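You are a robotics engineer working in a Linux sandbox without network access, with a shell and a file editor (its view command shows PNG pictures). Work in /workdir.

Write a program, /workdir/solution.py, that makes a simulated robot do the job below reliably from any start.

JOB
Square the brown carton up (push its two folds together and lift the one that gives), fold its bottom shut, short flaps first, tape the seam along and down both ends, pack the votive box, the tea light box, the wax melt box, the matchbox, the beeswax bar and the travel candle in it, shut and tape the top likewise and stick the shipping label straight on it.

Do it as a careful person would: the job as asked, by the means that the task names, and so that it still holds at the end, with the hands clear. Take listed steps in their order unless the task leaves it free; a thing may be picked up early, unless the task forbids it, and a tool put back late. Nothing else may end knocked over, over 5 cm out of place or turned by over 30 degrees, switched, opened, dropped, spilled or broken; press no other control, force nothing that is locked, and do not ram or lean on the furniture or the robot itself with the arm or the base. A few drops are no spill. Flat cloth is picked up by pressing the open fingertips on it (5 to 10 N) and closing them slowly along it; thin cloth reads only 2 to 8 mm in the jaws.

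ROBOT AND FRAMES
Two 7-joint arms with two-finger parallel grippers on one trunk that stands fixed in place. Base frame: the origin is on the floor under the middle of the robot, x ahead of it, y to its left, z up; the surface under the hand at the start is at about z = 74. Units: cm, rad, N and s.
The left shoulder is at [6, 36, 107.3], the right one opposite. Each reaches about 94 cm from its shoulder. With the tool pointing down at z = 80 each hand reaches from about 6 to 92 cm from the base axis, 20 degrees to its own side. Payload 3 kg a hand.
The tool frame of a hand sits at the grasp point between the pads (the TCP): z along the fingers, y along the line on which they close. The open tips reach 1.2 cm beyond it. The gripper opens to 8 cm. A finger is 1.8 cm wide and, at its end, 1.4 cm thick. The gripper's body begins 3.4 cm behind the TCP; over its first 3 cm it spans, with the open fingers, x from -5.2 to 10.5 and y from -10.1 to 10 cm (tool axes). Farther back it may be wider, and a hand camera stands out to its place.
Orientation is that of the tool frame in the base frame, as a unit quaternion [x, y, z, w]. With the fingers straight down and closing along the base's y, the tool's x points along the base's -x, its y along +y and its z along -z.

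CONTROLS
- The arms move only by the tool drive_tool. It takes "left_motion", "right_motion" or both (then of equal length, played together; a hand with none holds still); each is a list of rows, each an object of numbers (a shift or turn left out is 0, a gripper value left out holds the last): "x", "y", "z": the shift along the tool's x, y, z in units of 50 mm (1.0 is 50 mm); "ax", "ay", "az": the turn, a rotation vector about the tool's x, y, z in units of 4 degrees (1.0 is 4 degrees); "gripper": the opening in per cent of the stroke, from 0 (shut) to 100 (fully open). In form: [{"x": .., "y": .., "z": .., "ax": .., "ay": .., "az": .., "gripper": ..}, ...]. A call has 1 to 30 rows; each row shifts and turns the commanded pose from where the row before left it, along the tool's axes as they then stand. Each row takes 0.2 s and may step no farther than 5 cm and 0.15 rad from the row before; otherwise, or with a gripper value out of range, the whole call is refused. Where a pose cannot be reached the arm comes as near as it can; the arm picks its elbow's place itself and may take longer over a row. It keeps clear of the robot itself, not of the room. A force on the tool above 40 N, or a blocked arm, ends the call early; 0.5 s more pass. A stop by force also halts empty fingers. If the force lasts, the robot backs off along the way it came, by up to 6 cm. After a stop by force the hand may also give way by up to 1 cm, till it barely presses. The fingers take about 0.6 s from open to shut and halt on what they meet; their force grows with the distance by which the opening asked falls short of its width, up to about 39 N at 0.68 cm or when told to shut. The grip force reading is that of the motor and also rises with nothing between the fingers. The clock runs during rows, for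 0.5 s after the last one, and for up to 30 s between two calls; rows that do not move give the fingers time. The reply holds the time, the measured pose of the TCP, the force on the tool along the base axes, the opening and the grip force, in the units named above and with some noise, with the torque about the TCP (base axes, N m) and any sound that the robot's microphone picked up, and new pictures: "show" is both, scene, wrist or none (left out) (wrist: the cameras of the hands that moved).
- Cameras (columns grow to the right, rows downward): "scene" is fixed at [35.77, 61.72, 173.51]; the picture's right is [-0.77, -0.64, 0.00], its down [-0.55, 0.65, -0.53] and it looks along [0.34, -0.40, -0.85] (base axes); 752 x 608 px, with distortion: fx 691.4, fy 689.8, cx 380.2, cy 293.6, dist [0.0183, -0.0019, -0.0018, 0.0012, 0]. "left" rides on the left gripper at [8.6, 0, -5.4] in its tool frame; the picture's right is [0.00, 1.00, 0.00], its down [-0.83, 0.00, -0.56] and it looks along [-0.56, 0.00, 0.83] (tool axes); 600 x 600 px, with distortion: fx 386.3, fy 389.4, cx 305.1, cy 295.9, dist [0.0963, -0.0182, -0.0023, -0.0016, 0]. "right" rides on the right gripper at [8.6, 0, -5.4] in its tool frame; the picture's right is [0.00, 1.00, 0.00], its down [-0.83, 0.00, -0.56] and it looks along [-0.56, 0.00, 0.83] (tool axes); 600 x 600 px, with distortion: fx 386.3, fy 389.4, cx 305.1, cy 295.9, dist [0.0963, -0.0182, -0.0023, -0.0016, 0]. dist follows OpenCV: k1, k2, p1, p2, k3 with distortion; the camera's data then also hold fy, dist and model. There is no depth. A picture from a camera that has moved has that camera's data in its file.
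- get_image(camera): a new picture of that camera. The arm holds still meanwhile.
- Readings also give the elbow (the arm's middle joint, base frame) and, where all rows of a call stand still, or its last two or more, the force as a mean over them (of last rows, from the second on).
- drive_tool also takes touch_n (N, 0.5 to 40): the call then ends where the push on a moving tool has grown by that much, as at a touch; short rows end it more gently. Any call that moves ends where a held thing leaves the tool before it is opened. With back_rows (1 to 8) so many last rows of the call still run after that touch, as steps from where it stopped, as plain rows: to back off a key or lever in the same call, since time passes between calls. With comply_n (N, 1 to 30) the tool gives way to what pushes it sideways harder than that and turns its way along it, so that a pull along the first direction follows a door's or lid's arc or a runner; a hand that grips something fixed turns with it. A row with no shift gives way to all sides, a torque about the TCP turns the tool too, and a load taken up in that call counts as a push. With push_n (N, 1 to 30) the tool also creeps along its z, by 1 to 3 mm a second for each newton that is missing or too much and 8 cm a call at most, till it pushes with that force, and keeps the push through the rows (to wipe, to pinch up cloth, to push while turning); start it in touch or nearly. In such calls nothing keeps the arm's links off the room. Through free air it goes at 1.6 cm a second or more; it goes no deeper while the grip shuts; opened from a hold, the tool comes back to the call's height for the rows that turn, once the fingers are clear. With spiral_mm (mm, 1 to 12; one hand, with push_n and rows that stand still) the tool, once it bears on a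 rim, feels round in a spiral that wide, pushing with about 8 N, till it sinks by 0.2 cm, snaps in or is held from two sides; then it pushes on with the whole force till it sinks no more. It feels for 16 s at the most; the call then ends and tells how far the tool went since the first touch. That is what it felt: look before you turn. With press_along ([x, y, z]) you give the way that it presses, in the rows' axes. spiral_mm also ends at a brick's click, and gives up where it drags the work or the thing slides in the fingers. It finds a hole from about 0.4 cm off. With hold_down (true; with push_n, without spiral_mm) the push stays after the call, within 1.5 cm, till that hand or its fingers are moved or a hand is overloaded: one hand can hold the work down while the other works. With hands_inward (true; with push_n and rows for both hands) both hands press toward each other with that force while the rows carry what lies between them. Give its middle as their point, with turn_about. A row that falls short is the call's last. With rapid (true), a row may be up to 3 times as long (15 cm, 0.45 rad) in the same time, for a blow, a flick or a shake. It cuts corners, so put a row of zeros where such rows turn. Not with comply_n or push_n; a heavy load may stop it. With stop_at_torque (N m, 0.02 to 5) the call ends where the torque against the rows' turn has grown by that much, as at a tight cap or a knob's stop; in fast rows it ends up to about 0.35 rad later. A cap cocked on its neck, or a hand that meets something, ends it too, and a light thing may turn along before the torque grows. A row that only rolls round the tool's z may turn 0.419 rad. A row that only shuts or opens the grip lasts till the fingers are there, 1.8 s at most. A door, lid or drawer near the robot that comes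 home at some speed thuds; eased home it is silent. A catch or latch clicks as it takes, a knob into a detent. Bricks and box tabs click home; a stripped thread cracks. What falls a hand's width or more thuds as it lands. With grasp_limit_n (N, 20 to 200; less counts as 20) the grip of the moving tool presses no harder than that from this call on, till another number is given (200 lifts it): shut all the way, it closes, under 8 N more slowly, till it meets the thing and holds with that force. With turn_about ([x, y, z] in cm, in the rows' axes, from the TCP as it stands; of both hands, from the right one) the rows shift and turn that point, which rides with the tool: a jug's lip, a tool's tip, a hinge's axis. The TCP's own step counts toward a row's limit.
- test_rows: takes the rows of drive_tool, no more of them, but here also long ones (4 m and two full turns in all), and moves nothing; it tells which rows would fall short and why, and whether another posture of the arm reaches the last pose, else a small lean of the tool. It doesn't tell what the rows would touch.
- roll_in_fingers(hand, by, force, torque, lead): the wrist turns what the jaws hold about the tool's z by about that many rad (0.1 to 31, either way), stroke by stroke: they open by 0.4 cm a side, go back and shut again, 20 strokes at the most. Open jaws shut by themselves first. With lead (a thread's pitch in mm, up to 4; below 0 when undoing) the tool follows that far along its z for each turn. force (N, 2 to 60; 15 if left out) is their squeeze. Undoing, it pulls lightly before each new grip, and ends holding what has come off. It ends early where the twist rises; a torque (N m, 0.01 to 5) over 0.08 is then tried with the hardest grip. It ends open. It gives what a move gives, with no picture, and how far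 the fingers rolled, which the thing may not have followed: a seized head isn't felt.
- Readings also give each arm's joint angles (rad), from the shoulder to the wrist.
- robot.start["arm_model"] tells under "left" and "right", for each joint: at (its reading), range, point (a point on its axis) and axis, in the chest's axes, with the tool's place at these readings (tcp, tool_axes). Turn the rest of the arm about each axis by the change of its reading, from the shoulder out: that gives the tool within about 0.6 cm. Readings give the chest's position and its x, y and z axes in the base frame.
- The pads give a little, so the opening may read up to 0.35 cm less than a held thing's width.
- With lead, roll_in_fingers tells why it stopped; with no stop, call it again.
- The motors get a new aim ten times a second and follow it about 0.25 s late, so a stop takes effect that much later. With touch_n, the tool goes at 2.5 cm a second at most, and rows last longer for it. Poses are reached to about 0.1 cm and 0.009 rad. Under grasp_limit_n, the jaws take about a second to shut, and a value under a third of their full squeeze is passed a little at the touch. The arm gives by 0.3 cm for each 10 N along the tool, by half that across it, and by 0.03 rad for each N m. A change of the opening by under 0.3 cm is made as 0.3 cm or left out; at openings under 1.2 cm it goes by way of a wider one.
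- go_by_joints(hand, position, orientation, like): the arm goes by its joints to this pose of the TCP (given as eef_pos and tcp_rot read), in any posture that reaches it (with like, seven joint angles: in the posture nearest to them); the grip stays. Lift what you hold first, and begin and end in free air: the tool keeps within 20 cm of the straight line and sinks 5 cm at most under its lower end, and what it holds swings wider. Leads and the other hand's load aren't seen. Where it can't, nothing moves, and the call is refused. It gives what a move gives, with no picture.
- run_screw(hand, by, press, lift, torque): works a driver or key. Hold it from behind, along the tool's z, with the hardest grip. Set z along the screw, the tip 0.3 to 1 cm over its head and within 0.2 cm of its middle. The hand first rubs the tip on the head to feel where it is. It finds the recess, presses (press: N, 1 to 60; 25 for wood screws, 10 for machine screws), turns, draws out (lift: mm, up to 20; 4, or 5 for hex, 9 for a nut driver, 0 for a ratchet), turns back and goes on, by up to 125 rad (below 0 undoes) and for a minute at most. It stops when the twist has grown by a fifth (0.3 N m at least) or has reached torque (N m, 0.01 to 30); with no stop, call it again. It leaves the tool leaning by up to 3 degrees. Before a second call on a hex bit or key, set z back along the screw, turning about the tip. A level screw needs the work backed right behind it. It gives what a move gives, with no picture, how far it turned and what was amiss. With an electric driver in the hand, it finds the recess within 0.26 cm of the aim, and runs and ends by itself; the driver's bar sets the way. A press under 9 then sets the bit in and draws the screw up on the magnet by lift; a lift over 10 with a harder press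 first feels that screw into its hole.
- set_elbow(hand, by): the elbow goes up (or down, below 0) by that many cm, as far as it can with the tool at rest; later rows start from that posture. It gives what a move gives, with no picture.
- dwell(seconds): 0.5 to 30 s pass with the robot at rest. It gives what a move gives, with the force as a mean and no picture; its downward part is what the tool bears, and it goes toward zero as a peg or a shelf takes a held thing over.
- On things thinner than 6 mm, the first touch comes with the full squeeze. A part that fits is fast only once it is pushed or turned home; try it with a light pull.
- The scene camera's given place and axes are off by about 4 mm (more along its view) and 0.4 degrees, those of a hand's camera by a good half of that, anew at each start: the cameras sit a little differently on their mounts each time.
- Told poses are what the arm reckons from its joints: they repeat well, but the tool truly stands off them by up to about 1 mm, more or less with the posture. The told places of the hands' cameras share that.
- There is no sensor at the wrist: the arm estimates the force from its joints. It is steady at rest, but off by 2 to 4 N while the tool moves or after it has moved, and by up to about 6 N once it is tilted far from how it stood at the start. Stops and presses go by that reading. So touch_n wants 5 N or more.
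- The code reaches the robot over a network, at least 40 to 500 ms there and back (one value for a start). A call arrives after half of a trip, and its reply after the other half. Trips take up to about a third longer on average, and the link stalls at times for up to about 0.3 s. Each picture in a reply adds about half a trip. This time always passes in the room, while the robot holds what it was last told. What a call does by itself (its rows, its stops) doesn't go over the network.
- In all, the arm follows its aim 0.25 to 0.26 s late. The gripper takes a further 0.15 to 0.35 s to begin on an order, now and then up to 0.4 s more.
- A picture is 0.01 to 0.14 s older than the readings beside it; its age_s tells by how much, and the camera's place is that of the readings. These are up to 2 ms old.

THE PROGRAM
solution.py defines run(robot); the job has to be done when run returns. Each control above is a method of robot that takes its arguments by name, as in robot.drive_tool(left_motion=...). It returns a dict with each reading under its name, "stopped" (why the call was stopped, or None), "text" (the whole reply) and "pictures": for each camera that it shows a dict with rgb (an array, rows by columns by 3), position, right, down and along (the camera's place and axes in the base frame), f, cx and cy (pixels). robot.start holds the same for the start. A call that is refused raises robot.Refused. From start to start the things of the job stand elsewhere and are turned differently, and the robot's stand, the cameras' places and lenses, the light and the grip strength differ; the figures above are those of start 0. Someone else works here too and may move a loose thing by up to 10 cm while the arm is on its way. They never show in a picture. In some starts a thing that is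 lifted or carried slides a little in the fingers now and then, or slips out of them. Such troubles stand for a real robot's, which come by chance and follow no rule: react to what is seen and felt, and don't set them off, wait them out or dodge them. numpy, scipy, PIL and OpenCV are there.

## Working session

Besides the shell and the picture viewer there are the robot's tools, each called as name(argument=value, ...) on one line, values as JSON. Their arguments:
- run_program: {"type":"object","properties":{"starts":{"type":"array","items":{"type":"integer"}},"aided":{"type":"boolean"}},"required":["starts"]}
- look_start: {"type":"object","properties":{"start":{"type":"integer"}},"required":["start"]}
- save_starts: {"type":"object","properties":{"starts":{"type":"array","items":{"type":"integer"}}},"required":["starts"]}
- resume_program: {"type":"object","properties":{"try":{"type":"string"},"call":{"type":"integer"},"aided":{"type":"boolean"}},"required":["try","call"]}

Start 0 reads:
clock: 0.0
left_eef_pos: [44.43, 44.49, 101.72]
left_tcp_rot: [0.0, 1.0, 0.0, 0.0]
left_force: [0.0, 0.0, 0.0]
left_torque: [0.0, 0.0, 0.0]
left_gripper_width: 8.0
left_finger_force: 0.0
left_joint angles: [-0.251, -0.401, 0.035, 2.637, 0.017, 0.906, -0.23]
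left_elbow: [1.4, 34.5, 139.6]
right_eef_pos: [59.91, -3.45, 105.33]
right_tcp_rot: [0.0, 1.0, 0.0, 0.0]
right_force: [0.0, 0.0, 0.0]
right_torque: [0.0, 0.0, 0.0]
right_gripper_width: 8.0
right_finger_force: 0.0
right_joint angles: [0.464, 0.262, 0.087, 1.772, -0.026, 1.11, 0.56]
right_elbow: [20.09, -28.2, 135.72]
chest position: [-0.01, 0.0, 107.28]
chest axes: [[1.0, 0.0, 0.0], [0.0, 1.0, 0.0], [0.0, 0.0, 1.0]]
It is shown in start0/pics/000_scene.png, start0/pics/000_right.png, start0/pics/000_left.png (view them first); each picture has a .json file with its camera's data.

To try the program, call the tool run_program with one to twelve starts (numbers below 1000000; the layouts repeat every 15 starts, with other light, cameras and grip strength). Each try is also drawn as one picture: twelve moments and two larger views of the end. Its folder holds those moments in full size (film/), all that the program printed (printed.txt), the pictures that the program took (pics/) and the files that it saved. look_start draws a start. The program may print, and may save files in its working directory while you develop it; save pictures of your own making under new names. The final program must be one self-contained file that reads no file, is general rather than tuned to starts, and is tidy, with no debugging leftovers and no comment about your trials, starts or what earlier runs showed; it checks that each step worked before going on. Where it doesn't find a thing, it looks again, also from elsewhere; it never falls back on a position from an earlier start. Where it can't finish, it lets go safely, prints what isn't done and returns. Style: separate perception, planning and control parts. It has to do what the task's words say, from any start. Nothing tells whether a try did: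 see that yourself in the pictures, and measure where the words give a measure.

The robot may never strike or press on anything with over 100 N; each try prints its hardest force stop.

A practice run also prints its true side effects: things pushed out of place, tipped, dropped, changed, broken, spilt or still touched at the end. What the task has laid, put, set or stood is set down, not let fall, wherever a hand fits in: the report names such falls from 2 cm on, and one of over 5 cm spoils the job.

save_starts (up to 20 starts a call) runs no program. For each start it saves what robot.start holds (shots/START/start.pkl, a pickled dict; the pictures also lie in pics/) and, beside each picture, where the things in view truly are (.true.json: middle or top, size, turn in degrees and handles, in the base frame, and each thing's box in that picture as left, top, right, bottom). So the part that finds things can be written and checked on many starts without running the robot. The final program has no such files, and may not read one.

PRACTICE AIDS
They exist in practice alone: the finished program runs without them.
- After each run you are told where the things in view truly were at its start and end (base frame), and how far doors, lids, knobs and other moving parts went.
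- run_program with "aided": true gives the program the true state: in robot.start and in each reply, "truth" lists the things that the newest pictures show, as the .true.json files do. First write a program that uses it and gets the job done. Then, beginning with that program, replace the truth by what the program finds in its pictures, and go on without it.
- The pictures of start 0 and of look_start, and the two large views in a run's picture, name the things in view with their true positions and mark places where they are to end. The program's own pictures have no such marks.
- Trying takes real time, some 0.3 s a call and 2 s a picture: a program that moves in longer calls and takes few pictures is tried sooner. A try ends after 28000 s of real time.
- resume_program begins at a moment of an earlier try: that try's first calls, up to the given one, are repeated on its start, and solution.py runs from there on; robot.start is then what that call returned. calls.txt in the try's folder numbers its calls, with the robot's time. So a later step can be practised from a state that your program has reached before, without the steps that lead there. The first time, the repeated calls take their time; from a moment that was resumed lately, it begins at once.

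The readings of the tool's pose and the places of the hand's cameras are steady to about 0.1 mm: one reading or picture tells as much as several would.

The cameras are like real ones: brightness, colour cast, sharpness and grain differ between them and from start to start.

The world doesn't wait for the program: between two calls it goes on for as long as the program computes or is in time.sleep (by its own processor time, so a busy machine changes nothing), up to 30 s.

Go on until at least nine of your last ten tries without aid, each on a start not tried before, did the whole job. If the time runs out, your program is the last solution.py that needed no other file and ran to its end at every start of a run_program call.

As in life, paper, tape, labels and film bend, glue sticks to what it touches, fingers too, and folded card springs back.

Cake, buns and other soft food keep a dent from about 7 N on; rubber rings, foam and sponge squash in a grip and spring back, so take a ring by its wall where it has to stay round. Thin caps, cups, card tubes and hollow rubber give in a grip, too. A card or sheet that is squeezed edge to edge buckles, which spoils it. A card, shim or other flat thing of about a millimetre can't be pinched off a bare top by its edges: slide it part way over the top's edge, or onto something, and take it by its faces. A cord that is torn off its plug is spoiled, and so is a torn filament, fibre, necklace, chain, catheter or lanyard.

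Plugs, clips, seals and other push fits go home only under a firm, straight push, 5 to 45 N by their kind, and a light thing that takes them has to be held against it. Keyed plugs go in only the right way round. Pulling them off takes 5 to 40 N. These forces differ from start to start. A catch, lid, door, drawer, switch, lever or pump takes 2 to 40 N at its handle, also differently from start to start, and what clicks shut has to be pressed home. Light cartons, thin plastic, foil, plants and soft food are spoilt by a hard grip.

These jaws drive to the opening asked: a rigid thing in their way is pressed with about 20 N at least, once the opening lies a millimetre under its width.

```bash
cd /workdir; ls -laR . | head -50; nproc; free -g; python3 -V; python3 -c "import cv2, scipy, numpy; print(cv2.__version__, scipy.__version__, numpy.__version__)"; pip list 2>/dev/null
```

```text
.:
total 16
drwxr-xr-x  4 agent agent 4096 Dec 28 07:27 .
drwxr-xr-x 22 root  root  4096 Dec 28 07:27 ..
drwxr-xr-x  2 agent agent 4096 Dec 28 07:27 pics
drwxr-xr-x  3 agent agent 4096 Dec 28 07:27 start0

./pics:
total 8
drwxr-xr-x 2 agent agent 4096 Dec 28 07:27 .
drwxr-xr-x 4 agent agent 4096 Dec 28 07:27 ..

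./start0:
total 12
drwxr-xr-x 3 agent agent 4096 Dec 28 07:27 .
drwxr-xr-x 4 agent agent 4096 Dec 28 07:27 ..
drwxr-xr-x 2 agent agent 4096 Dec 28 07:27 pics

./start0/pics:
total 1616
drwxr-xr-x 2 agent agent   4096 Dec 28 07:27 .
drwxr-xr-x 3 agent agent   4096 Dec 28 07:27 ..
-rw-r--r-- 1 agent agent    273 Jan  1  1970 000_left.json
-rw-r--r-- 1 agent agent 492236 Jan  1  1970 000_left.png
-rw-r--r-- 1 agent agent    270 Jan  1  1970 000_right.json
-rw-r--r-- 1 agent agent 461476 Jan  1  1970 000_right.png
-rw-r--r-- 1 agent agent    274 Jan  1  1970 000_scene.json
-rw-r--r-- 1 agent agent 672033 Jan  1  1970 000_scene.png
2
               total        used        free      shared  buff/cache   available
Mem:               3           0           3           0           0           3
Swap:              0           0           0
Python 3.13.15
4.12.0 1.16.1 2.3.5
```

View /workdir/start0/pics/000_scene.png

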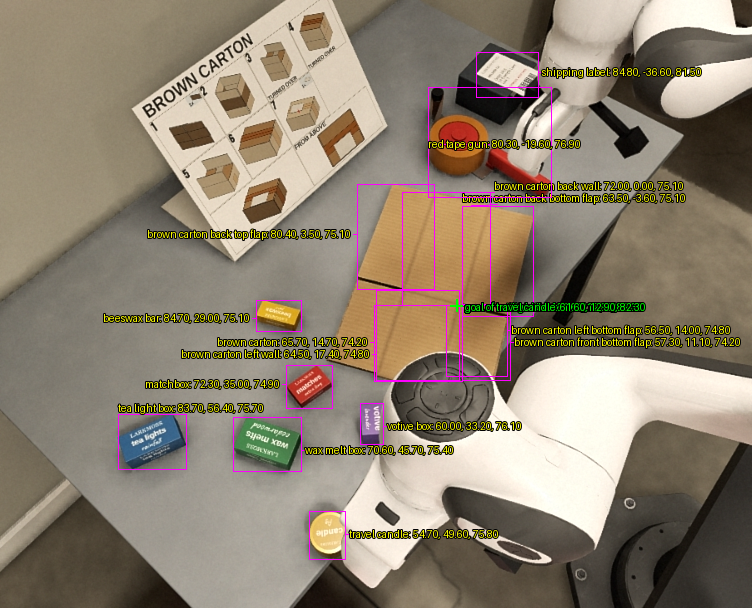

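View /workdir/start0/pics/000_right.png

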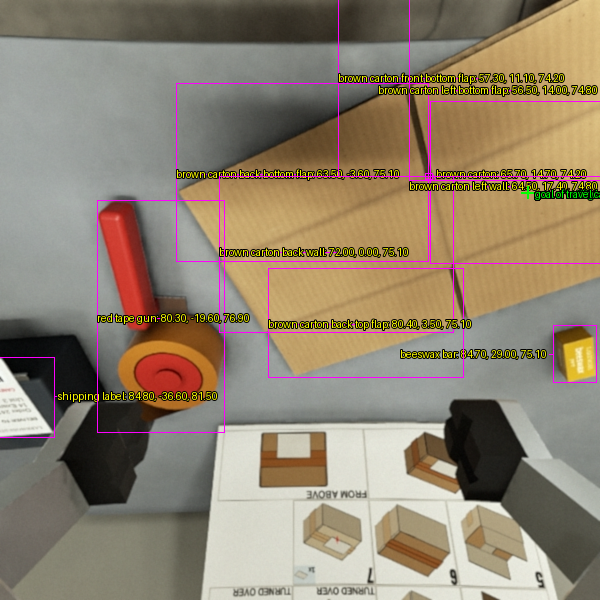

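View /workdir/start0/pics/000_left.png

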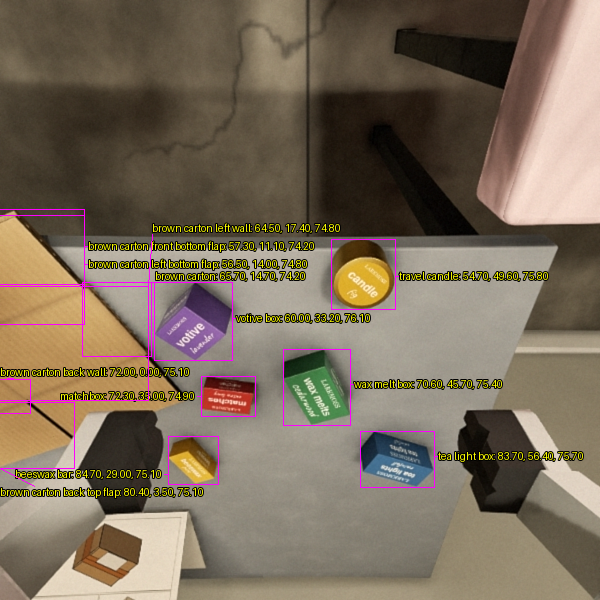

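save_starts(starts=[0,1,2,3,4,5,6,7,8,9,10,11,12,13,14])

```text
shots/0: start.pkl, pics/000_scene.true.json, pics/000_right.true.json, pics/000_left.true.json
shots/1: start.pkl, pics/000_scene.true.json, pics/000_right.true.json, pics/000_left.true.json
shots/2: start.pkl, pics/000_scene.true.json, pics/000_right.true.json, pics/000_left.true.json
shots/3: start.pkl, pics/000_scene.true.json, pics/000_right.true.json, pics/000_left.true.json
shots/4: start.pkl, pics/000_scene.true.json, pics/000_right.true.json, pics/000_left.true.json
shots/5: start.pkl, pics/000_scene.true.json, pics/000_right.true.json, pics/000_left.true.json
shots/6: start.pkl, pics/000_scene.true.json, pics/000_right.true.json, pics/000_left.true.json
shots/7: start.pkl, pics/000_scene.true.json, pics/000_right.true.json, pics/000_left.true.json
shots/8: start.pkl, pics/000_scene.true.json, pics/000_right.true.json, pics/000_left.true.json
shots/9: start.pkl, pics/000_scene.true.json, pics/000_right.true.json, pics/000_left.true.json
shots/10: start.pkl, pics/000_scene.true.json, pics/000_right.true.json, pics/000_left.true.json
shots/11: start.pkl, pics/000_scene.true.json, pics/000_right.true.json, pics/000_left.true.json
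shots/12: start.pkl, pics/000_scene.true.json, pics/000_right.true.json, pics/000_left.true.json
shots/13: start.pkl, pics/000_scene.true.json, pics/000_right.true.json, pics/000_left.true.json
shots/14: start.pkl, pics/000_scene.true.json, pics/000_right.true.json, pics/000_left.true.json
```

```bash
cd /workdir; cat start0/pics/000_scene.json; echo; cat start0/pics/000_left.json; echo; find . -type f | head -30
```

```text
{"position": [35.77, 61.72, 173.51], "right": [-0.7654, -0.6436, 0.0], "down": [-0.5477, 0.6513, -0.5251], "along": [0.338, -0.4019, -0.851], "f": 691.4, "cx": 380.2, "cy": 293.6, "fy": 689.8, "dist": [0.0183, -0.0019, -0.0018, 0.0012, 0], "model": "radial", "age_s": 0.062}
{"position": [35.83, 44.55, 107.21], "right": [-0.0014, 1.0, 0.0017], "down": [0.8267, 0.0002, 0.5626], "along": [0.5626, 0.0023, -0.8267], "f": 386.3, "cx": 305.1, "cy": 295.9, "fy": 389.4, "dist": [0.0963, -0.0182, -0.0023, -0.0016, 0], "model": "radial", "age_s": 0.024}
./shots/3/start.pkl
./shots/3/pics/000_scene.png
./shots/3/pics/000_left.json
./shots/3/pics/000_left.png
./shots/3/pics/000_scene.json
./shots/3/pics/000_scene.true.json
./shots/3/pics/000_right.true.json
./shots/3/pics/000_right.png
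./shots/3/pics/000_left.true.json
./shots/3/pics/000_right.json
./shots/8/start.pkl
./shots/8/pics/000_scene.png
./shots/8/pics/000_left.json
./shots/8/pics/000_left.png
./shots/8/pics/000_scene.json
./shots/8/pics/000_scene.true.json
./shots/8/pics/000_right.true.json
./shots/8/pics/000_right.png
./shots/8/pics/000_left.true.json
./shots/8/pics/000_right.json
./shots/5/start.pkl
./shots/5/pics/000_scene.png
./shots/5/pics/000_left.json
./shots/5/pics/000_left.png
./shots/5/pics/000_scene.json
./shots/5/pics/000_scene.true.json
./shots/5/pics/000_right.true.json
./shots/5/pics/000_right.png
./shots/5/pics/000_left.true.json
./shots/5/pics/000_right.json
```

```bash
cd /workdir; python3 -c "
import json,pickle
d=json.load(open('shots/0/pics/000_scene.true.json'))
for t in (d if isinstance(d,list) else d.items()): print(json.dumps(t))
s=pickle.load(open('shots/0/start.pkl','rb'))
for k,v in s.items():
    if k!='pictures': print(k, ':', v)
print(s['pictures']['scene'].keys())
"
```

```text
["time_s", 0.0]
["things", [{"name": "brown carton", "centre": [65.7, 14.7, 74.2], "size": [22.0, 10.1, 0.4], "yaw": -67.0, "tilt": 0, "foot_top_z": [74.0, 74.3], "box": [374, 305, 462, 381]}, {"name": "votive box", "centre": [60.0, 33.2, 76.1], "size": [4.8, 4.8, 4.2], "yaw": 134.0, "tilt": 0, "foot_top_z": [74.0, 78.2], "box": [360, 403, 383, 444]}, {"name": "brown carton inside", "top": [61.6, 12.9, 82.3], "size": [20.8, 14.8], "yaw": -67.0}, {"name": "tea light box", "centre": [83.7, 56.4, 75.7], "size": [8.2, 4.2, 3.4], "yaw": -113.0, "tilt": 0, "foot_top_z": [74.0, 77.4], "box": [118, 414, 186, 469]}, {"name": "wax melt box", "centre": [70.6, 45.7, 75.4], "size": [8.5, 5.0, 2.8], "yaw": 22.0, "tilt": 0, "foot_top_z": [74.0, 76.8], "box": [233, 417, 301, 471]}, {"name": "matchbox",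 "centre": [72.3, 35.0, 74.9], "size": [5.8, 3.8, 1.8], "yaw": -101.0, "tilt": 0, "foot_top_z": [74.0, 75.8], "box": [286, 365, 332, 408]}, {"name": "beeswax bar", "centre": [84.7, 29.0, 75.1], "size": [6.6, 3.0, 2.2], "yaw": 24.0, "tilt": 0, "foot_top_z": [74.0, 76.2], "box": [256, 300, 301, 331]}, {"name": "travel candle", "centre": [54.7, 49.6, 75.8], "size": [5.5, 5.5, 3.7], "yaw": 47.0, "tilt": 0, "foot_top_z": [74.0, 77.7], "box": [309, 511, 345, 559]}, {"name": "shipping label", "centre": [84.8, -36.6, 81.5], "size": [7.6, 11.4, 0.0], "yaw": -86.0, "tilt": 0, "foot_top_z": [81.4, 81.6], "box": [476, 52, 538, 97]}, {"name": "brown carton back bottom flap", "centre": [63.5, -3.6, 75.1], "handles": [[62.0, -8.2, 75.1]], "moves": "turns", "axis": [0.39, -0.92, 0.0], "pivot": [67.3, -2.0, 75.1], "now": 0.0, "shut_open": [90.0, 0.0], "box": [462, 206, 533, 316]}, {"name": "brown carton back wall", "centre": [72.0, 0.0, 75.1], "moves": "turns", "axis": [-0.92, -0.39, 0.0], "pivot": [76.3, -10.2, 74.9], "now": 178.0, "shut_open": [90.0, 0.0], "box": [402, 192, 490, 305]}, {"name": "brown carton front bottom flap", "centre": [57.3, 11.1, 74.2], "handles": [[52.9, 13.1, 74.2]], "moves": "turns", "axis": [-0.39, 0.92, 0.0], "pivot": [61.0, 12.7, 74.2], "now": 0.0, "shut_open": [90.0, 0.0], "box": [462, 304, 510, 380]}, {"name": "brown carton left bottom flap", "centre": [56.5, 14.0, 74.8], "handles": [[54.5, 10.4, 74.9]], "moves": "turns", "axis": [0.39, -0.92, 0.03], "pivot": [60.2, 15.6, 74.8], "now": 0.0, "shut_open": [90.0, 0.0], "box": [446, 305, 507, 376]}, {"name": "brown carton back top flap", "centre": [80.4, 3.5, 75.1], "handles": [[83.3, 4.8, 75.1]], "moves": "turns", "axis": [-0.39, 0.92, 0.0], "pivot": [76.6, 1.9, 75.1], "now": 0.0, "shut_open": [90.0, 0.0], "box":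 [357, 184, 434, 289]}, {"name": "brown carton left wall", "centre": [64.5, 17.4, 74.8], "moves": "turns", "axis": [-0.92, -0.39, 0.0], "pivot": [67.6, 10.1, 74.9], "now": 2.0, "shut_open": [90.0, 0.0], "box": [376, 290, 459, 380]}, {"name": "red tape gun", "centre": [80.3, -19.6, 76.9], "size": [30.7, 12.5, 5.8], "yaw": -4.0, "tilt": 0, "foot_top_z": [74.0, 79.8], "handles": [[70.9, -20.8, 76.9]], "box": [428, 87, 551, 197]}]]
stopped : None
text : clock: 0.0
left_eef_pos: [44.43, 44.49, 101.72]
left_tcp_rot: [0.0, 1.0, 0.0, 0.0]
left_force: [0.0, 0.0, 0.0]
left_torque: [0.0, 0.0, 0.0]
left_gripper_width: 8.0
left_finger_force: 0.0
left_joint angles: [-0.251, -0.401, 0.035, 2.637, 0.017, 0.906, -0.23]
left_elbow: [1.4, 34.5, 139.6]
right_eef_pos: [59.91, -3.45, 105.33]
right_tcp_rot: [0.0, 1.0, 0.0, 0.0]
right_force: [0.0, 0.0, 0.0]
right_torque: [0.0, 0.0, 0.0]
right_gripper_width: 8.0
right_finger_force: 0.0
right_joint angles: [0.464, 0.262, 0.087, 1.772, -0.026, 1.11, 0.56]
right_elbow: [20.09, -28.2, 135.72]
chest position: [-0.01, 0.0, 107.28]
chest axes: [[1.0, 0.0, 0.0], [0.0, 1.0, 0.0], [0.0, 0.0, 1.0]]
clock : 0.0
left_eef_pos : [44.43, 44.49, 101.72]
left_tcp_rot : [0.0, 1.0, 0.0, 0.0]
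left_force : [0.0, 0.0, 0.0]
left_torque : [0.0, 0.0, 0.0]
left_gripper_width : 8.0
left_finger_force : 0.0
left_joint angles : [-0.251, -0.401, 0.035, 2.637, 0.017, 0.906, -0.23]
left_elbow : [1.4, 34.5, 139.6]
right_eef_pos : [59.91, -3.45, 105.33]
right_tcp_rot : [0.0, 1.0, 0.0, 0.0]
right_force : [0.0, 0.0, 0.0]
right_torque : [0.0, 0.0, 0.0]
right_gripper_width : 8.0
right_finger_force : 0.0
right_joint angles : [0.464, 0.262, 0.087, 1.772, -0.026, 1.11, 0.56]
right_elbow : [20.09, -28.2, 135.72]
chest position : [-0.01, 0.0, 107.28]
chest axes : [[1.0, 0.0, 0.0], [0.0, 1.0, 0.0], [0.0, 0.0, 1.0]]
arm_model : {'left': {'at': [-0.25185, -0.40212, 0.03421, 2.63737, 0.01728, 0.90565, -0.23038], 'range': [[-2.86234, 2.86234], [-1.72788, 1.72788], [-2.86234, 2.86234], [0.10472, 3.03687], [-2.86234, 2.86234], [-0.57596, 3.12414], [-3.64774, 2.07694]], 'point': [[6.0, 36.0, 0.0], [6.0, 36.0, 0.0], [-5.98, 32.92, 29.08], [1.44, 34.54, 32.31], [35.85, 42.48, 15.12], [35.85, 42.48, 15.12], [44.42, 44.5, 4.42]], 'axis': [[0.0, 0.0, -1.0], [-0.2492, 0.9684, 0.0], [0.379, 0.0976, -0.9202], [-0.2186, 0.9757, 0.0134], [-0.7663, -0.1802, 0.6167], [-0.229, 0.9734, -0.0002], [-0.0007, 0.0, 1.0]], 'slides': [False, False, False, False, False, False, False], 'tcp': [44.43, 44.5, -5.58], 'tool_axes': [[-1.0, -0.0006, -0.0007], [-0.0006, 1.0, 0.0], [0.0007, 0.0, -1.0]]}, 'right': {'at': [0.46391, 0.26093, 0.08796, 1.77151, -0.02583, 1.1102, 0.5599], 'range': [[-2.86234, 2.86234], [-1.72788, 1.72788], [-2.86234, 2.86234], [0.10472, 3.03687], [-2.86234, 2.86234], [-0.57596, 3.12414], [-3.64774, 2.07694]], 'point': [[6.0, -36.0, 0.0], [6.0, -36.0, 0.0], [13.29, -32.35, 30.53], [20.07, -28.15, 28.41], [52.43, -8.11, 18.73], [52.43, -8.11, 18.73], [59.88, -3.43, 8.03]], 'axis': [[0.0, 0.0, 1.0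], [-0.4474, 0.8943, 0.0], [0.2308, 0.1155, 0.9661], [-0.5216, 0.8529, 0.0227], [0.7589, 0.4759, -0.4445], [-0.5315, 0.8471, -0.0004], [0.0003, -0.0003, -1.0]], 'slides': [False, False, False, False, False, False, False], 'tcp': [59.89, -3.44, -1.97], 'tool_axes': [[-1.0, -0.0004, -0.0003], [-0.0004, 1.0, -0.0003], [0.0003, -0.0003, -1.0]]}}
dict_keys(['position', 'right', 'down', 'along', 'f', 'cx', 'cy', 'fy', 'dist', 'model', 'age_s', 'rgb'])
```

View /workdir/shots/0/pics/000_scene.png

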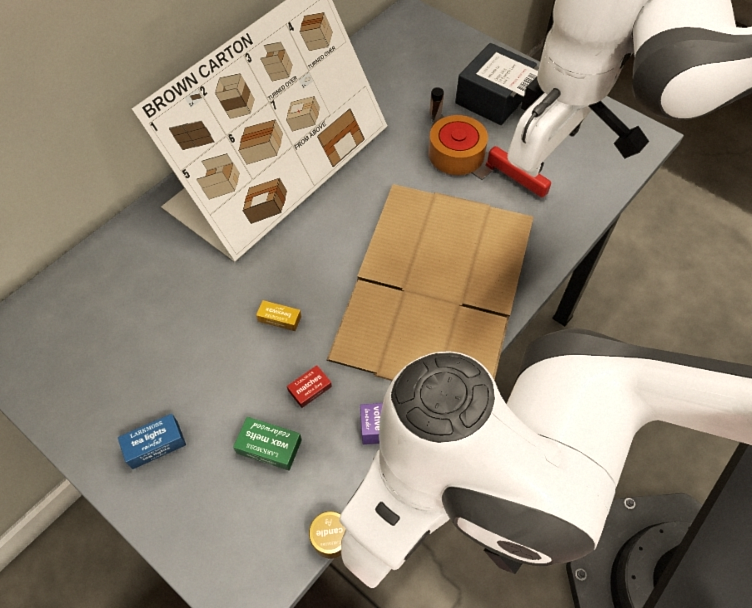

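```bash
cd /workdir; mkdir -p dev; cat > dev/sum.py <<'E'
import json,pickle,cv2,numpy as np
ims=[]
for s in range(15):
    th={}
    for c in ['scene','left','right']:
        for t in json.load(open(f'shots/{s}/pics/000_{c}.true.json'))['things']: th[t['name']]=t
    st=pickle.load(open(f'shots/{s}/start.pkl','rb'))
    def f(n,k='centre'):
        t=th.get(n)
        return '-' if t is None else f"{t.get(k)} {t.get('size')} y{t.get('yaw')}"
    print(s,'carton',f('brown carton'),'| in',f('brown carton inside','top'))
    print('   ',[ (n,f(n)) for n in th if 'gun' in n or 'label' in n])
    other=[n for n in th if not ('gun' in n or 'label' in n or 'carton' in n or n in ['votive box','tea light box','wax melt box','matchbox','beeswax bar','travel candle'])]
    if other: print('   other',other)
    ims.append(cv2.resize(cv2.imread(f'shots/{s}/pics/000_scene.png'),(376,304),interpolation=cv2.INTER_AREA))
ims.append(np.zeros_like(ims[0]))
cv2.imwrite('dev/m.png',np.vstack([np.hstack(ims[i*4:i*4+4]) for i in range(4)]))
E
python3 dev/sum.py
```

```text
0 carton [65.7, 14.7, 74.2] [22.0, 10.1, 0.4] y-67.0 | in [61.6, 12.9, 82.3] [20.8, 14.8] y-67.0
    [('shipping label', '[84.8, -36.6, 81.5] [7.6, 11.4, 0.0] y-86.0'), ('red tape gun', '[80.3, -19.6, 76.9] [30.7, 12.5, 5.8] y-4.0')]
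1 carton [73.0, 18.0, 74.2] [22.0, 10.1, 0.4] y-90.0 | in [68.5, 18.0, 82.3] [20.8, 14.8] y-90.0
    [('shipping label', '[77.5, -34.0, 81.5] [7.6, 11.4, 0.0] y-90.0'), ('red tape gun', '[73.9, -19.1, 76.9] [30.7, 12.5, 5.8] y10.0')]
2 carton [68.4, 16.9, 74.2] [22.0, 10.1, 0.4] y-76.0 | in [64.1, 15.8, 82.3] [20.8, 14.8] y-76.0
    [('shipping label', '[76.7, -35.9, 81.5] [7.6, 11.4, 0.0] y-87.0'), ('red tape gun', '[74.2, -17.2, 76.9] [30.7, 12.5, 5.8] y14.0')]
3 carton [71.1, 8.8, 74.2] [22.0, 10.1, 0.4] y-81.0 | in [66.7, 8.1, 82.3] [20.8, 14.8] y-81.0
    [('shipping label', '[72.3, -44.7, 81.5] [7.6, 11.4, 0.0] y-94.0'), ('red tape gun', '[80.8, -26.3, 76.9] [30.7, 12.5, 5.8] y10.0')]
4 carton [72.3, 7.5, 74.2] [22.0, 10.1, 0.4] y-97.0 | in [67.9, 8.1, 82.3] [20.8, 14.8] y-97.0
    [('shipping label', '[80.3, -47.3, 81.5] [7.6, 11.4, 0.0] y-97.0'), ('red tape gun', '[74.2, -29.4, 76.9] [30.7, 12.5, 5.8] y-1.0')]
5 carton [73.0, 18.0, 74.2] [22.0, 10.1, 0.4] y-90.0 | in [68.5, 18.0, 82.3] [20.8, 14.8] y-90.0
    [('shipping label', '[77.5, -34.0, 81.5] [7.6, 11.4, 0.0] y-90.0'), ('red tape gun', '[73.9, -19.1, 76.9] [30.7, 12.5, 5.8] y10.0')]
6 carton [63.2, 25.2, 74.2] [22.0, 10.1, 0.4] y-86.0 | in [58.8, 24.9, 82.3] [20.8, 14.8] y-86.0
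    [('shipping label', '[90.8, -24.8, 81.5] [7.6, 11.4, 0.0] y-96.0'), ('red tape gun', '[72.1, -7.9, 76.9] [30.7, 12.5, 5.8] y12.0')]
7 carton [68.2, 5.9, 74.2] [22.0, 10.1, 0.4] y-83.0 | in [63.8, 5.4, 82.3] [20.8, 14.8] y-83.0
    [('shipping label', '[77.3, -46.3, 81.5] [7.6, 11.4, 0.0] y-115.0'), ('red tape gun', '[73.4, -29.6, 76.9] [30.7, 12.5, 5.8] y4.0')]
8 carton [70.7, 8.7, 74.2] [22.0, 10.1, 0.4] y-88.0 | in [66.3, 8.6, 82.3] [20.8, 14.8] y-88.0
    [('shipping label', '[76.7, -46.4, 81.5] [7.6, 11.4, 0.0] y-79.0')]
9 carton [72.4, 9.9, 74.2] [22.0, 10.1, 0.4] y-88.0 | in [67.9, 9.7, 82.3] [20.8, 14.8] y-88.0
    [('shipping label', '[77.5, -44.0, 81.5] [7.6, 11.4, 0.0] y-90.0')]
10 carton [73.0, 18.0, 74.2] [22.0, 10.1, 0.4] y-90.0 | in [68.5, 18.0, 82.3] [20.8, 14.8] y-90.0
    [('shipping label', '[77.5, -34.0, 81.5] [7.6, 11.4, 0.0] y-90.0'), ('red tape gun', '[73.9, -19.1, 76.9] [30.7, 12.5, 5.8] y10.0'), ('label feeder', '[80.1, -34.0, 77.7] [12.0, 11.8, 7.5] y-90.0')]
11 carton [73.0, 13.0, 74.2] [22.0, 10.1, 0.4] y-90.0 | in [68.5, 13.0, 82.3] [20.8, 14.8] y-90.0
    [('shipping label', '[77.5, -39.0, 81.5] [7.6, 11.4, 0.0] y-90.0'), ('red tape gun', '[73.9, -24.1, 76.9] [30.7, 12.5, 5.8] y10.0')]
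12 carton [72.7, 9.3, 74.2] [22.0, 10.1, 0.4] y-98.0 | in [68.3, 9.9, 82.3] [20.8, 14.8] y-98.0
    [('shipping label', '[77.5, -44.0, 81.5] [7.6, 11.4, 0.0] y-90.0')]
13 carton [64.2, 15.3, 74.2] [22.0, 10.1, 0.4] y-82.0 | in [59.8, 14.7, 82.3] [20.8, 14.8] y-82.0
    [('shipping label', '[69.4, -37.1, 81.5] [7.6, 11.4, 0.0] y-117.0')]
14 carton [70.4, 6.1, 74.2] [22.0, 10.1, 0.4] y-95.0 | in [65.9, 6.5, 82.3] [20.8, 14.8] y-95.0
    [('shipping label', '[69.6, -45.0, 81.5] [7.6, 11.4, 0.0] y-87.0')]
```

View /workdir/dev/m.png

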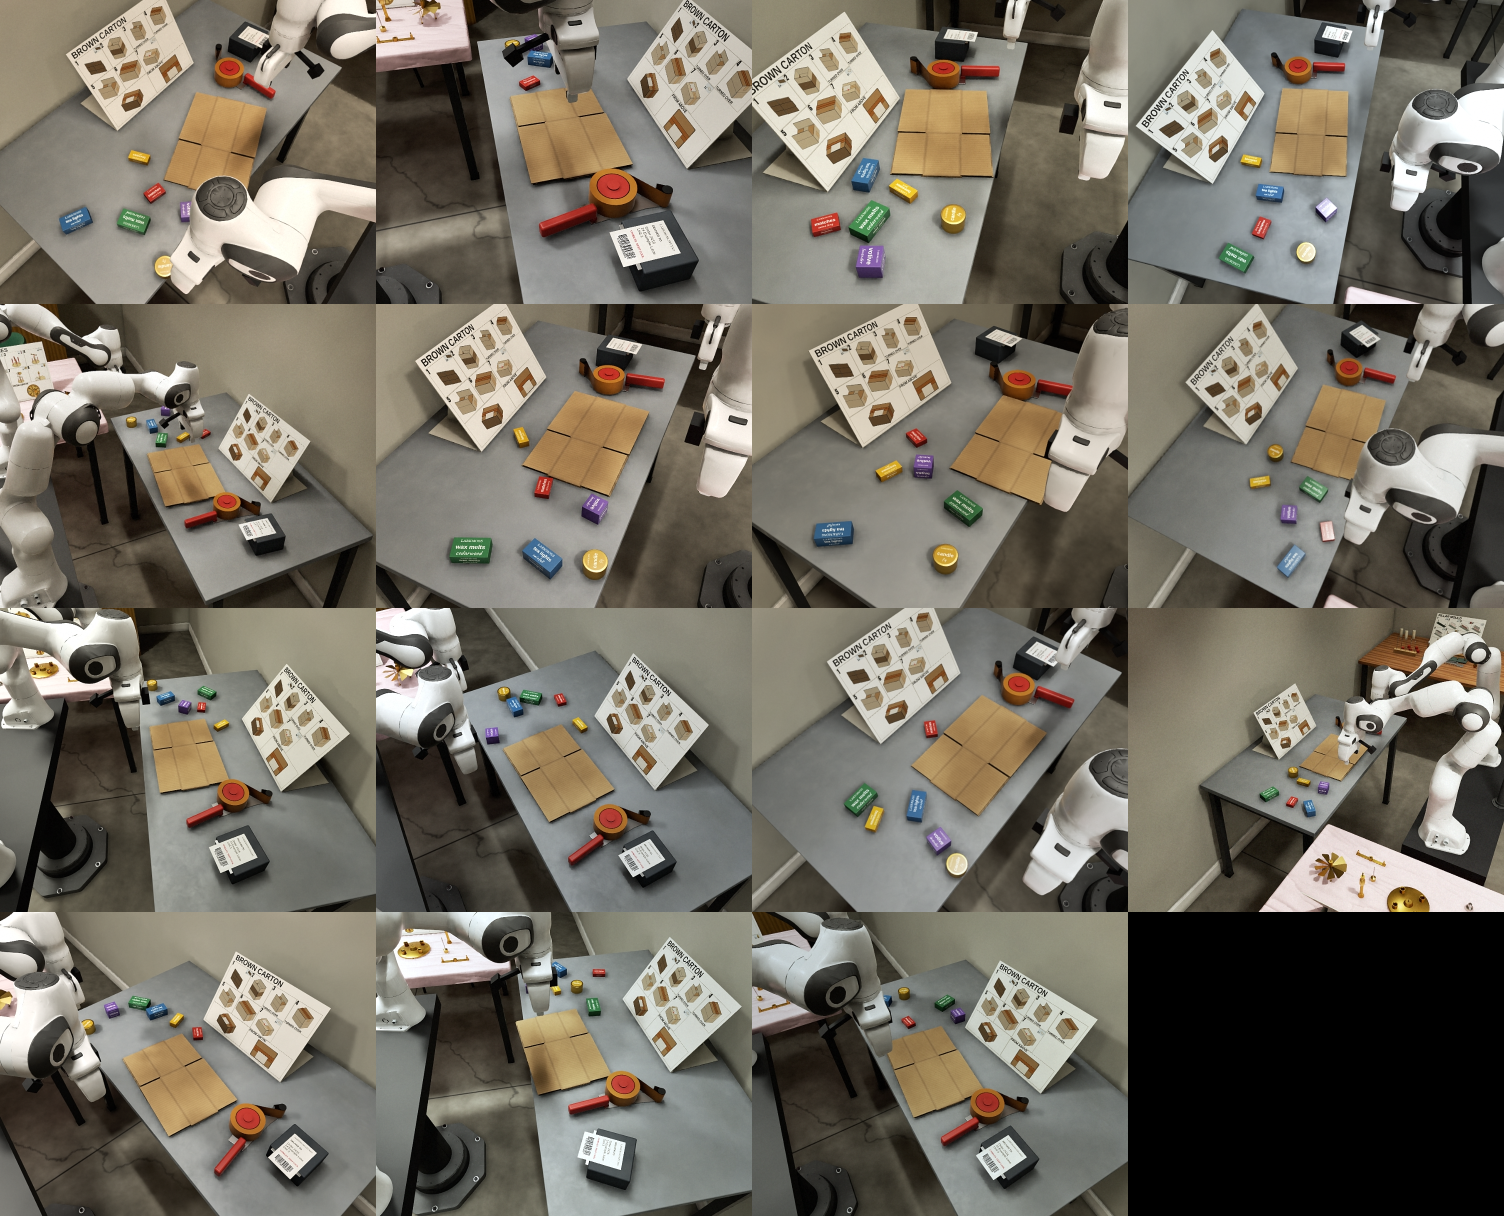

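```bash
cd /workdir; python3 -c "
import cv2,numpy as np
a=cv2.imread('shots/2/pics/000_scene.png')[20:390,0:310]
b=cv2.imread('shots/1/pics/000_scene.png')[310:590,300:680]
a=cv2.resize(a,None,fx=2.4,fy=2.4,interpolation=cv2.INTER_CUBIC)
b=cv2.resize(b,None,fx=2.2,fy=2.2,interpolation=cv2.INTER_CUBIC)
H=max(a.shape[0],b.shape[0])
o=np.zeros((H,a.shape[1]+b.shape[1],3),np.uint8);o[:a.shape[0],:a.shape[1]]=a;o[:b.shape[0],a.shape[1]:]=b
cv2.imwrite('dev/m.png',o)
import json
for s in [0,1,10]:
  seen=set()
  for c in ['scene','left','right']:
    for t in json.load(open(f'shots/{s}/pics/000_{c}.true.json'))['things']:
      if t['name'] not in seen and ('carton' in t['name'] or 'gun' in t['name'] or 'label' in t['name']) and s==1:
        seen.add(t['name']); t.pop('box',None); print(t)
"
```

```text
{'name': 'brown carton', 'centre': [73.0, 18.0, 74.2], 'size': [22.0, 10.1, 0.4], 'yaw': -90.0, 'tilt': 0, 'foot_top_z': [74.0, 74.3]}
{'name': 'brown carton inside', 'top': [68.5, 18.0, 82.3], 'size': [20.8, 14.8], 'yaw': -90.0}
{'name': 'shipping label', 'centre': [77.5, -34.0, 81.5], 'size': [7.6, 11.4, 0.0], 'yaw': -90.0, 'tilt': 0, 'foot_top_z': [81.4, 81.6]}
{'name': 'red tape gun', 'centre': [73.9, -19.1, 76.9], 'size': [30.7, 12.5, 5.8], 'yaw': 10.0, 'tilt': 0, 'foot_top_z': [74.0, 79.8], 'handles': [[65.0, -22.4, 76.9]]}
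{'name': 'brown carton right bottom flap', 'centre': [64.3, -1.0, 74.5], 'handles': [[61.0, 1.6, 74.4]], 'moves': 'turns', 'axis': [0.0, 1.0, -0.03], 'pivot': [68.3, -1.0, 74.5], 'now': -0.0, 'shut_open': [90.0, 0.0]}
{'name': 'brown carton right wall', 'centre': [73.0, -1.0, 74.5], 'moves': 'turns', 'axis': [-1.0, 0.0, 0.0], 'pivot': [73.0, 7.0, 74.3], 'now': 2.0, 'shut_open': [90.0, 0.0]}
{'name': 'brown carton back bottom flap', 'centre': [63.9, 2.0, 75.1], 'handles': [[60.6, -1.6, 75.1]], 'moves': 'turns', 'axis': [0.0, -1.0, 0.0], 'pivot': [67.9, 2.0, 75.1], 'now': 0.0, 'shut_open': [90.0, 0.0]}
{'name': 'brown carton back wall', 'centre': [73.0, 2.0, 75.1], 'moves': 'turns', 'axis': [-1.0, 0.0, 0.0], 'pivot': [73.0, -9.0, 74.9], 'now': 178.0, 'shut_open': [90.0, 0.0]}
{'name': 'brown carton right top flap', 'centre': [81.7, -1.0, 74.5], 'handles': [[85.0, -1.0, 74.5]], 'moves': 'turns', 'axis': [0.0, -1.0, 0.03], 'pivot': [77.7, -1.0, 74.5], 'now': -0.0, 'shut_open': [90.0, 0.0]}
{'name': 'brown carton back top flap', 'centre': [82.1, 2.0, 75.1], 'handles': [[85.4, 2.0, 75.1]], 'moves': 'turns', 'axis': [0.0, 1.0, 0.0], 'pivot': [78.1, 2.0, 75.1], 'now': 0.0, 'shut_open': [90.0, 0.0]}
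```

View /workdir/dev/m.png

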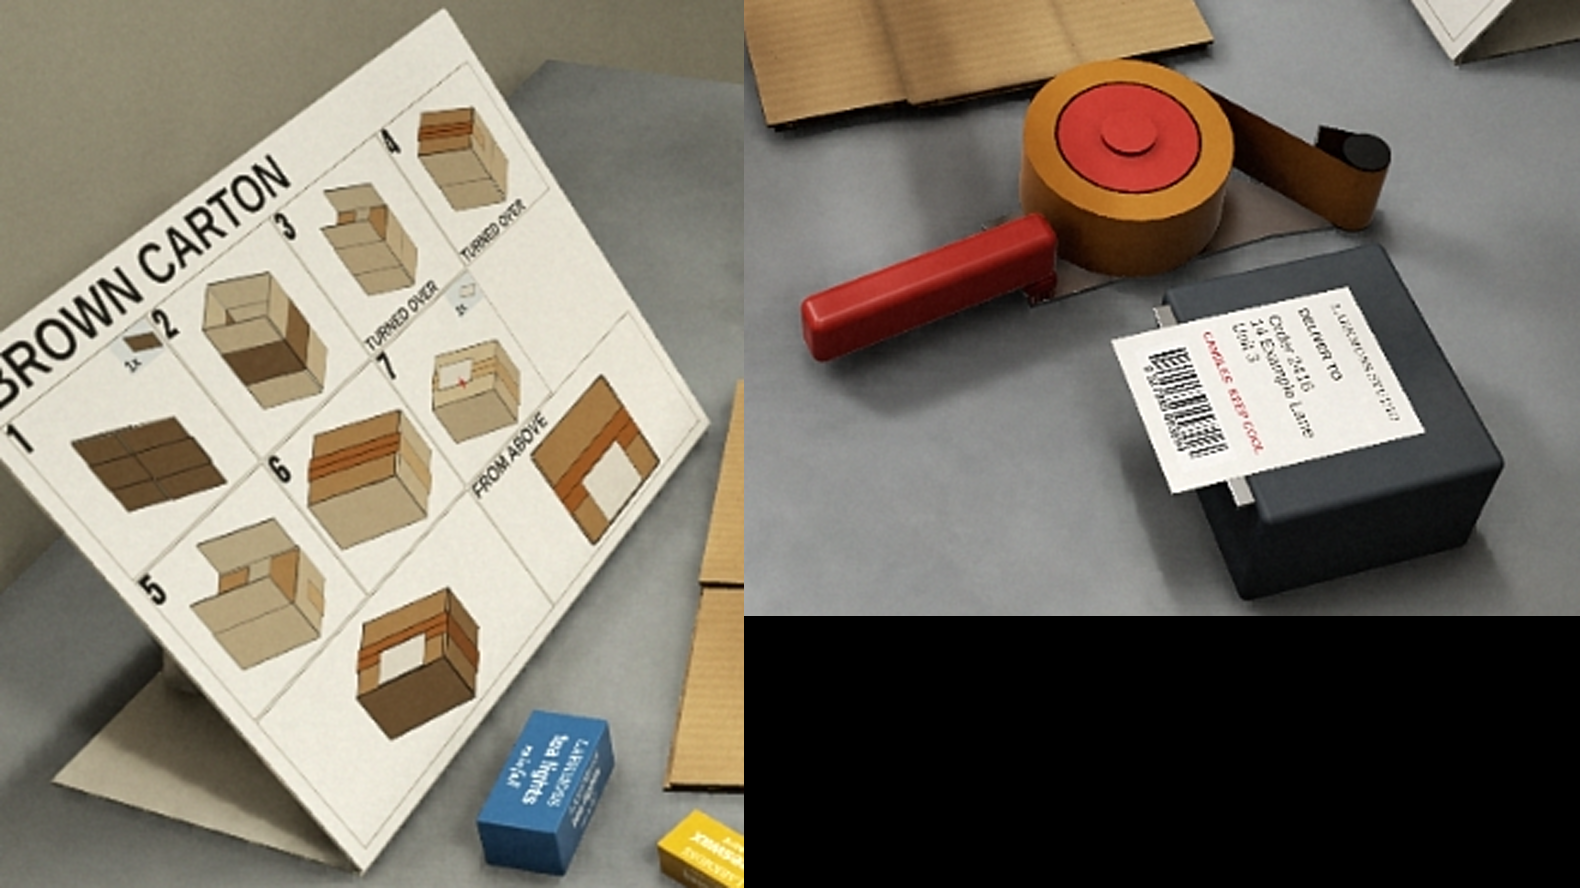

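```bash
cd /workdir; cat > dev/lib.py <<'E'
import numpy as np, cv2, math
from scipy.spatial.transform import Rotation as Rot
def unit(v):
    v=np.asarray(v,float); return v/np.linalg.norm(v)
def rot(axis,deg): return Rot.from_rotvec(unit(axis)*math.radians(deg)).as_matrix()
def frame(z,y=None,x=None):
    z=unit(z)
    if y is not None:
        y=np.asarray(y,float); y=unit(y-z*(y@z)); x=np.cross(y,z)
    else:
        x=np.asarray(x,float); x=unit(x-z*(x@z)); y=np.cross(z,x)
    return np.column_stack([x,y,z])
DOWN=frame([0,0,-1],y=[0,1,0])
def look_pose(cam,target,up):
    along=unit(np.subtract(target,cam)); up=np.asarray(up,float)
    down=-unit(up-along*(up@along)); right=np.cross(down,along)
    C=np.column_stack([right,down,along]); Ct=np.array([[0,1,0],[-0.83,0,-0.56],[-0.56,0,0.83]]).T
    Ct/=np.linalg.norm(Ct,axis=0)
    R=C@Ct.T
    return np.asarray(cam,float)-R@np.array([8.6,0,-5.4]),R
class Bot:
    def __init__(s,robot):
        s.r=robot; s.last=robot.start; s.cmd={}; s.n=0
        for h in ('left','right'): s.cmd[h]=s.pose(h)
    def pose(s,h): return np.array(s.last[h+'_eef_pos'],float),Rot.from_quat(s.last[h+'_tcp_rot']).as_matrix()
    def force(s,h): return np.array(s.last[h+'_force'],float)
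    def rows(s,h,way):
        p,R=s.cmd[h]; out=[]
        for w in way:
            q,Q=w[0],w[1]
            d=R.T@(q-p)/5; a=Rot.from_matrix(R.T@Q).as_rotvec()/math.radians(4)
            row=dict(x=d[0],y=d[1],z=d[2],ax=a[0],ay=a[1],az=a[2]); row={k:float(v) for k,v in row.items()}
            if len(w)>2 and w[2] is not None: row['gripper']=float(np.clip(w[2]/8*100,0,100))
            out.append(row); p,R=q,Q
        return out
    def play(s,ways,show=None,**kw):
        n=max(len(w) for w in ways.values())
        ways={h:list(w)+[w[-1]]*(n-len(w)) for h,w in ways.items()}
        for i in range(0,n,30):
            a={h+'_motion':s.rows(h,w[i:i+30]) for h,w in ways.items()}
            if show and i+30>=n: a['show']=show
            s.last=s.r.drive_tool(**a,**kw)
            for h,w in ways.items(): s.cmd[h]=w[i:i+30][-1][:2]
            if s.last['stopped']:
                print('STOP',s.last['stopped'])
                for h in ways: s.cmd[h]=s.pose(h)
                break
        return s.last
    def line(s,a,b,step=4.5,astep=0.14,g=None,n=None):
        (p,R),(q,Q)=a,b; q=np.asarray(q,float); v=Rot.from_matrix(R.T@Q).as_rotvec()
        n=n or max(1,math.ceil(np.linalg.norm(q-p)/step),math.ceil(np.linalg.norm(v)/astep))
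        return [(p+(q-p)*k/n,R@Rot.from_rotvec(v*k/n).as_matrix(),g) for k in range(1,n+1)]
    def path(s,h,pts,step=4.5,astep=0.14,g=None):
        a=s.cmd[h]; out=[]
        for b in pts:
            b=(np.asarray(b[0],float),a[1] if b[1] is None else b[1]); out+=s.line(a,b,step,astep,g); a=b
        return out
    def move(s,h,p,R=None,step=4.5,g=None,**kw): return s.play({h:s.path(h,[(p,R)],step,g=g)},**kw)
    def grip(s,h,g,**kw): return s.play({h:[s.cmd[h]+(g,)]},**kw)
    def rep(s,tag=''):
        o=[f"[{tag}] t={s.last['clock']:.1f}"]
        for h in ('left','right'):
            p,R=s.pose(h); e=p-s.cmd[h][0]; ea=np.degrees(Rot.from_matrix(R@s.cmd[h][1].T).magnitude())
            o.append(f"{h[0].upper()} p{np.round(p,1)} e{np.linalg.norm(e):.2f}/{ea:.1f} F{np.round(s.force(h),1)} w{s.last[h+'_gripper_width']:.2f}")
        print(' '.join(o))
    def snap(s,cam,name):
        s.last_pic=s.r.get_image(camera=cam); pic=s.last_pic['pictures'][cam]
        cv2.imwrite(name+'.png',pic['rgb'][...,::-1]); return pic
E
cat > solution.py <<'E'
import sys,os
sys.path.insert(0,'/workdir/dev')
from lib import *
def run(robot):
    print(os.getcwd(), [a for a in dir(robot) if not a.startswith('_')])
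    b=Bot(robot); b.rep('start')
    b.move('left',[50,45,105],DOWN); b.rep('l')
    for name,cam,t,up in [('gun_top',[72,-19,104],[76,-19,76],[-1,0,0]),('nose_top',[84,-15,94],[86,-15,76],[-1,0,0]),('nose_a',[78,3,92],[85,-15,77],[0,0,1]),('gun_b',[66,5,94],[76,-19,77],[0,0,1]),('label',[58,-34,92],[75,-34,80],[0,0,1]),('sheet',[68,8,106],[99,8,88],[0,0,1])]:
        p,R=look_pose(cam,t,up)
        if name in('nose_a','gun_b','label','sheet'):
            p,R=look_pose(cam,t,[0,0,-1])
            p,R=look_pose(cam,t,[0,0,-1]) if False else (p,R)
        q=b.cmd['right'][0].copy(); q[2]=max(q[2],103)
        b.move('right',q); 
        r=b.move('right',[p[0],p[1],max(p[2],103)],R); r=b.move('right',p,R); b.rep(name)
        b.snap('right',name)
    print(r['text']); print(b.last_pic['text'])
    b.snap('scene','sc')
E
```

```text
(no output)
```

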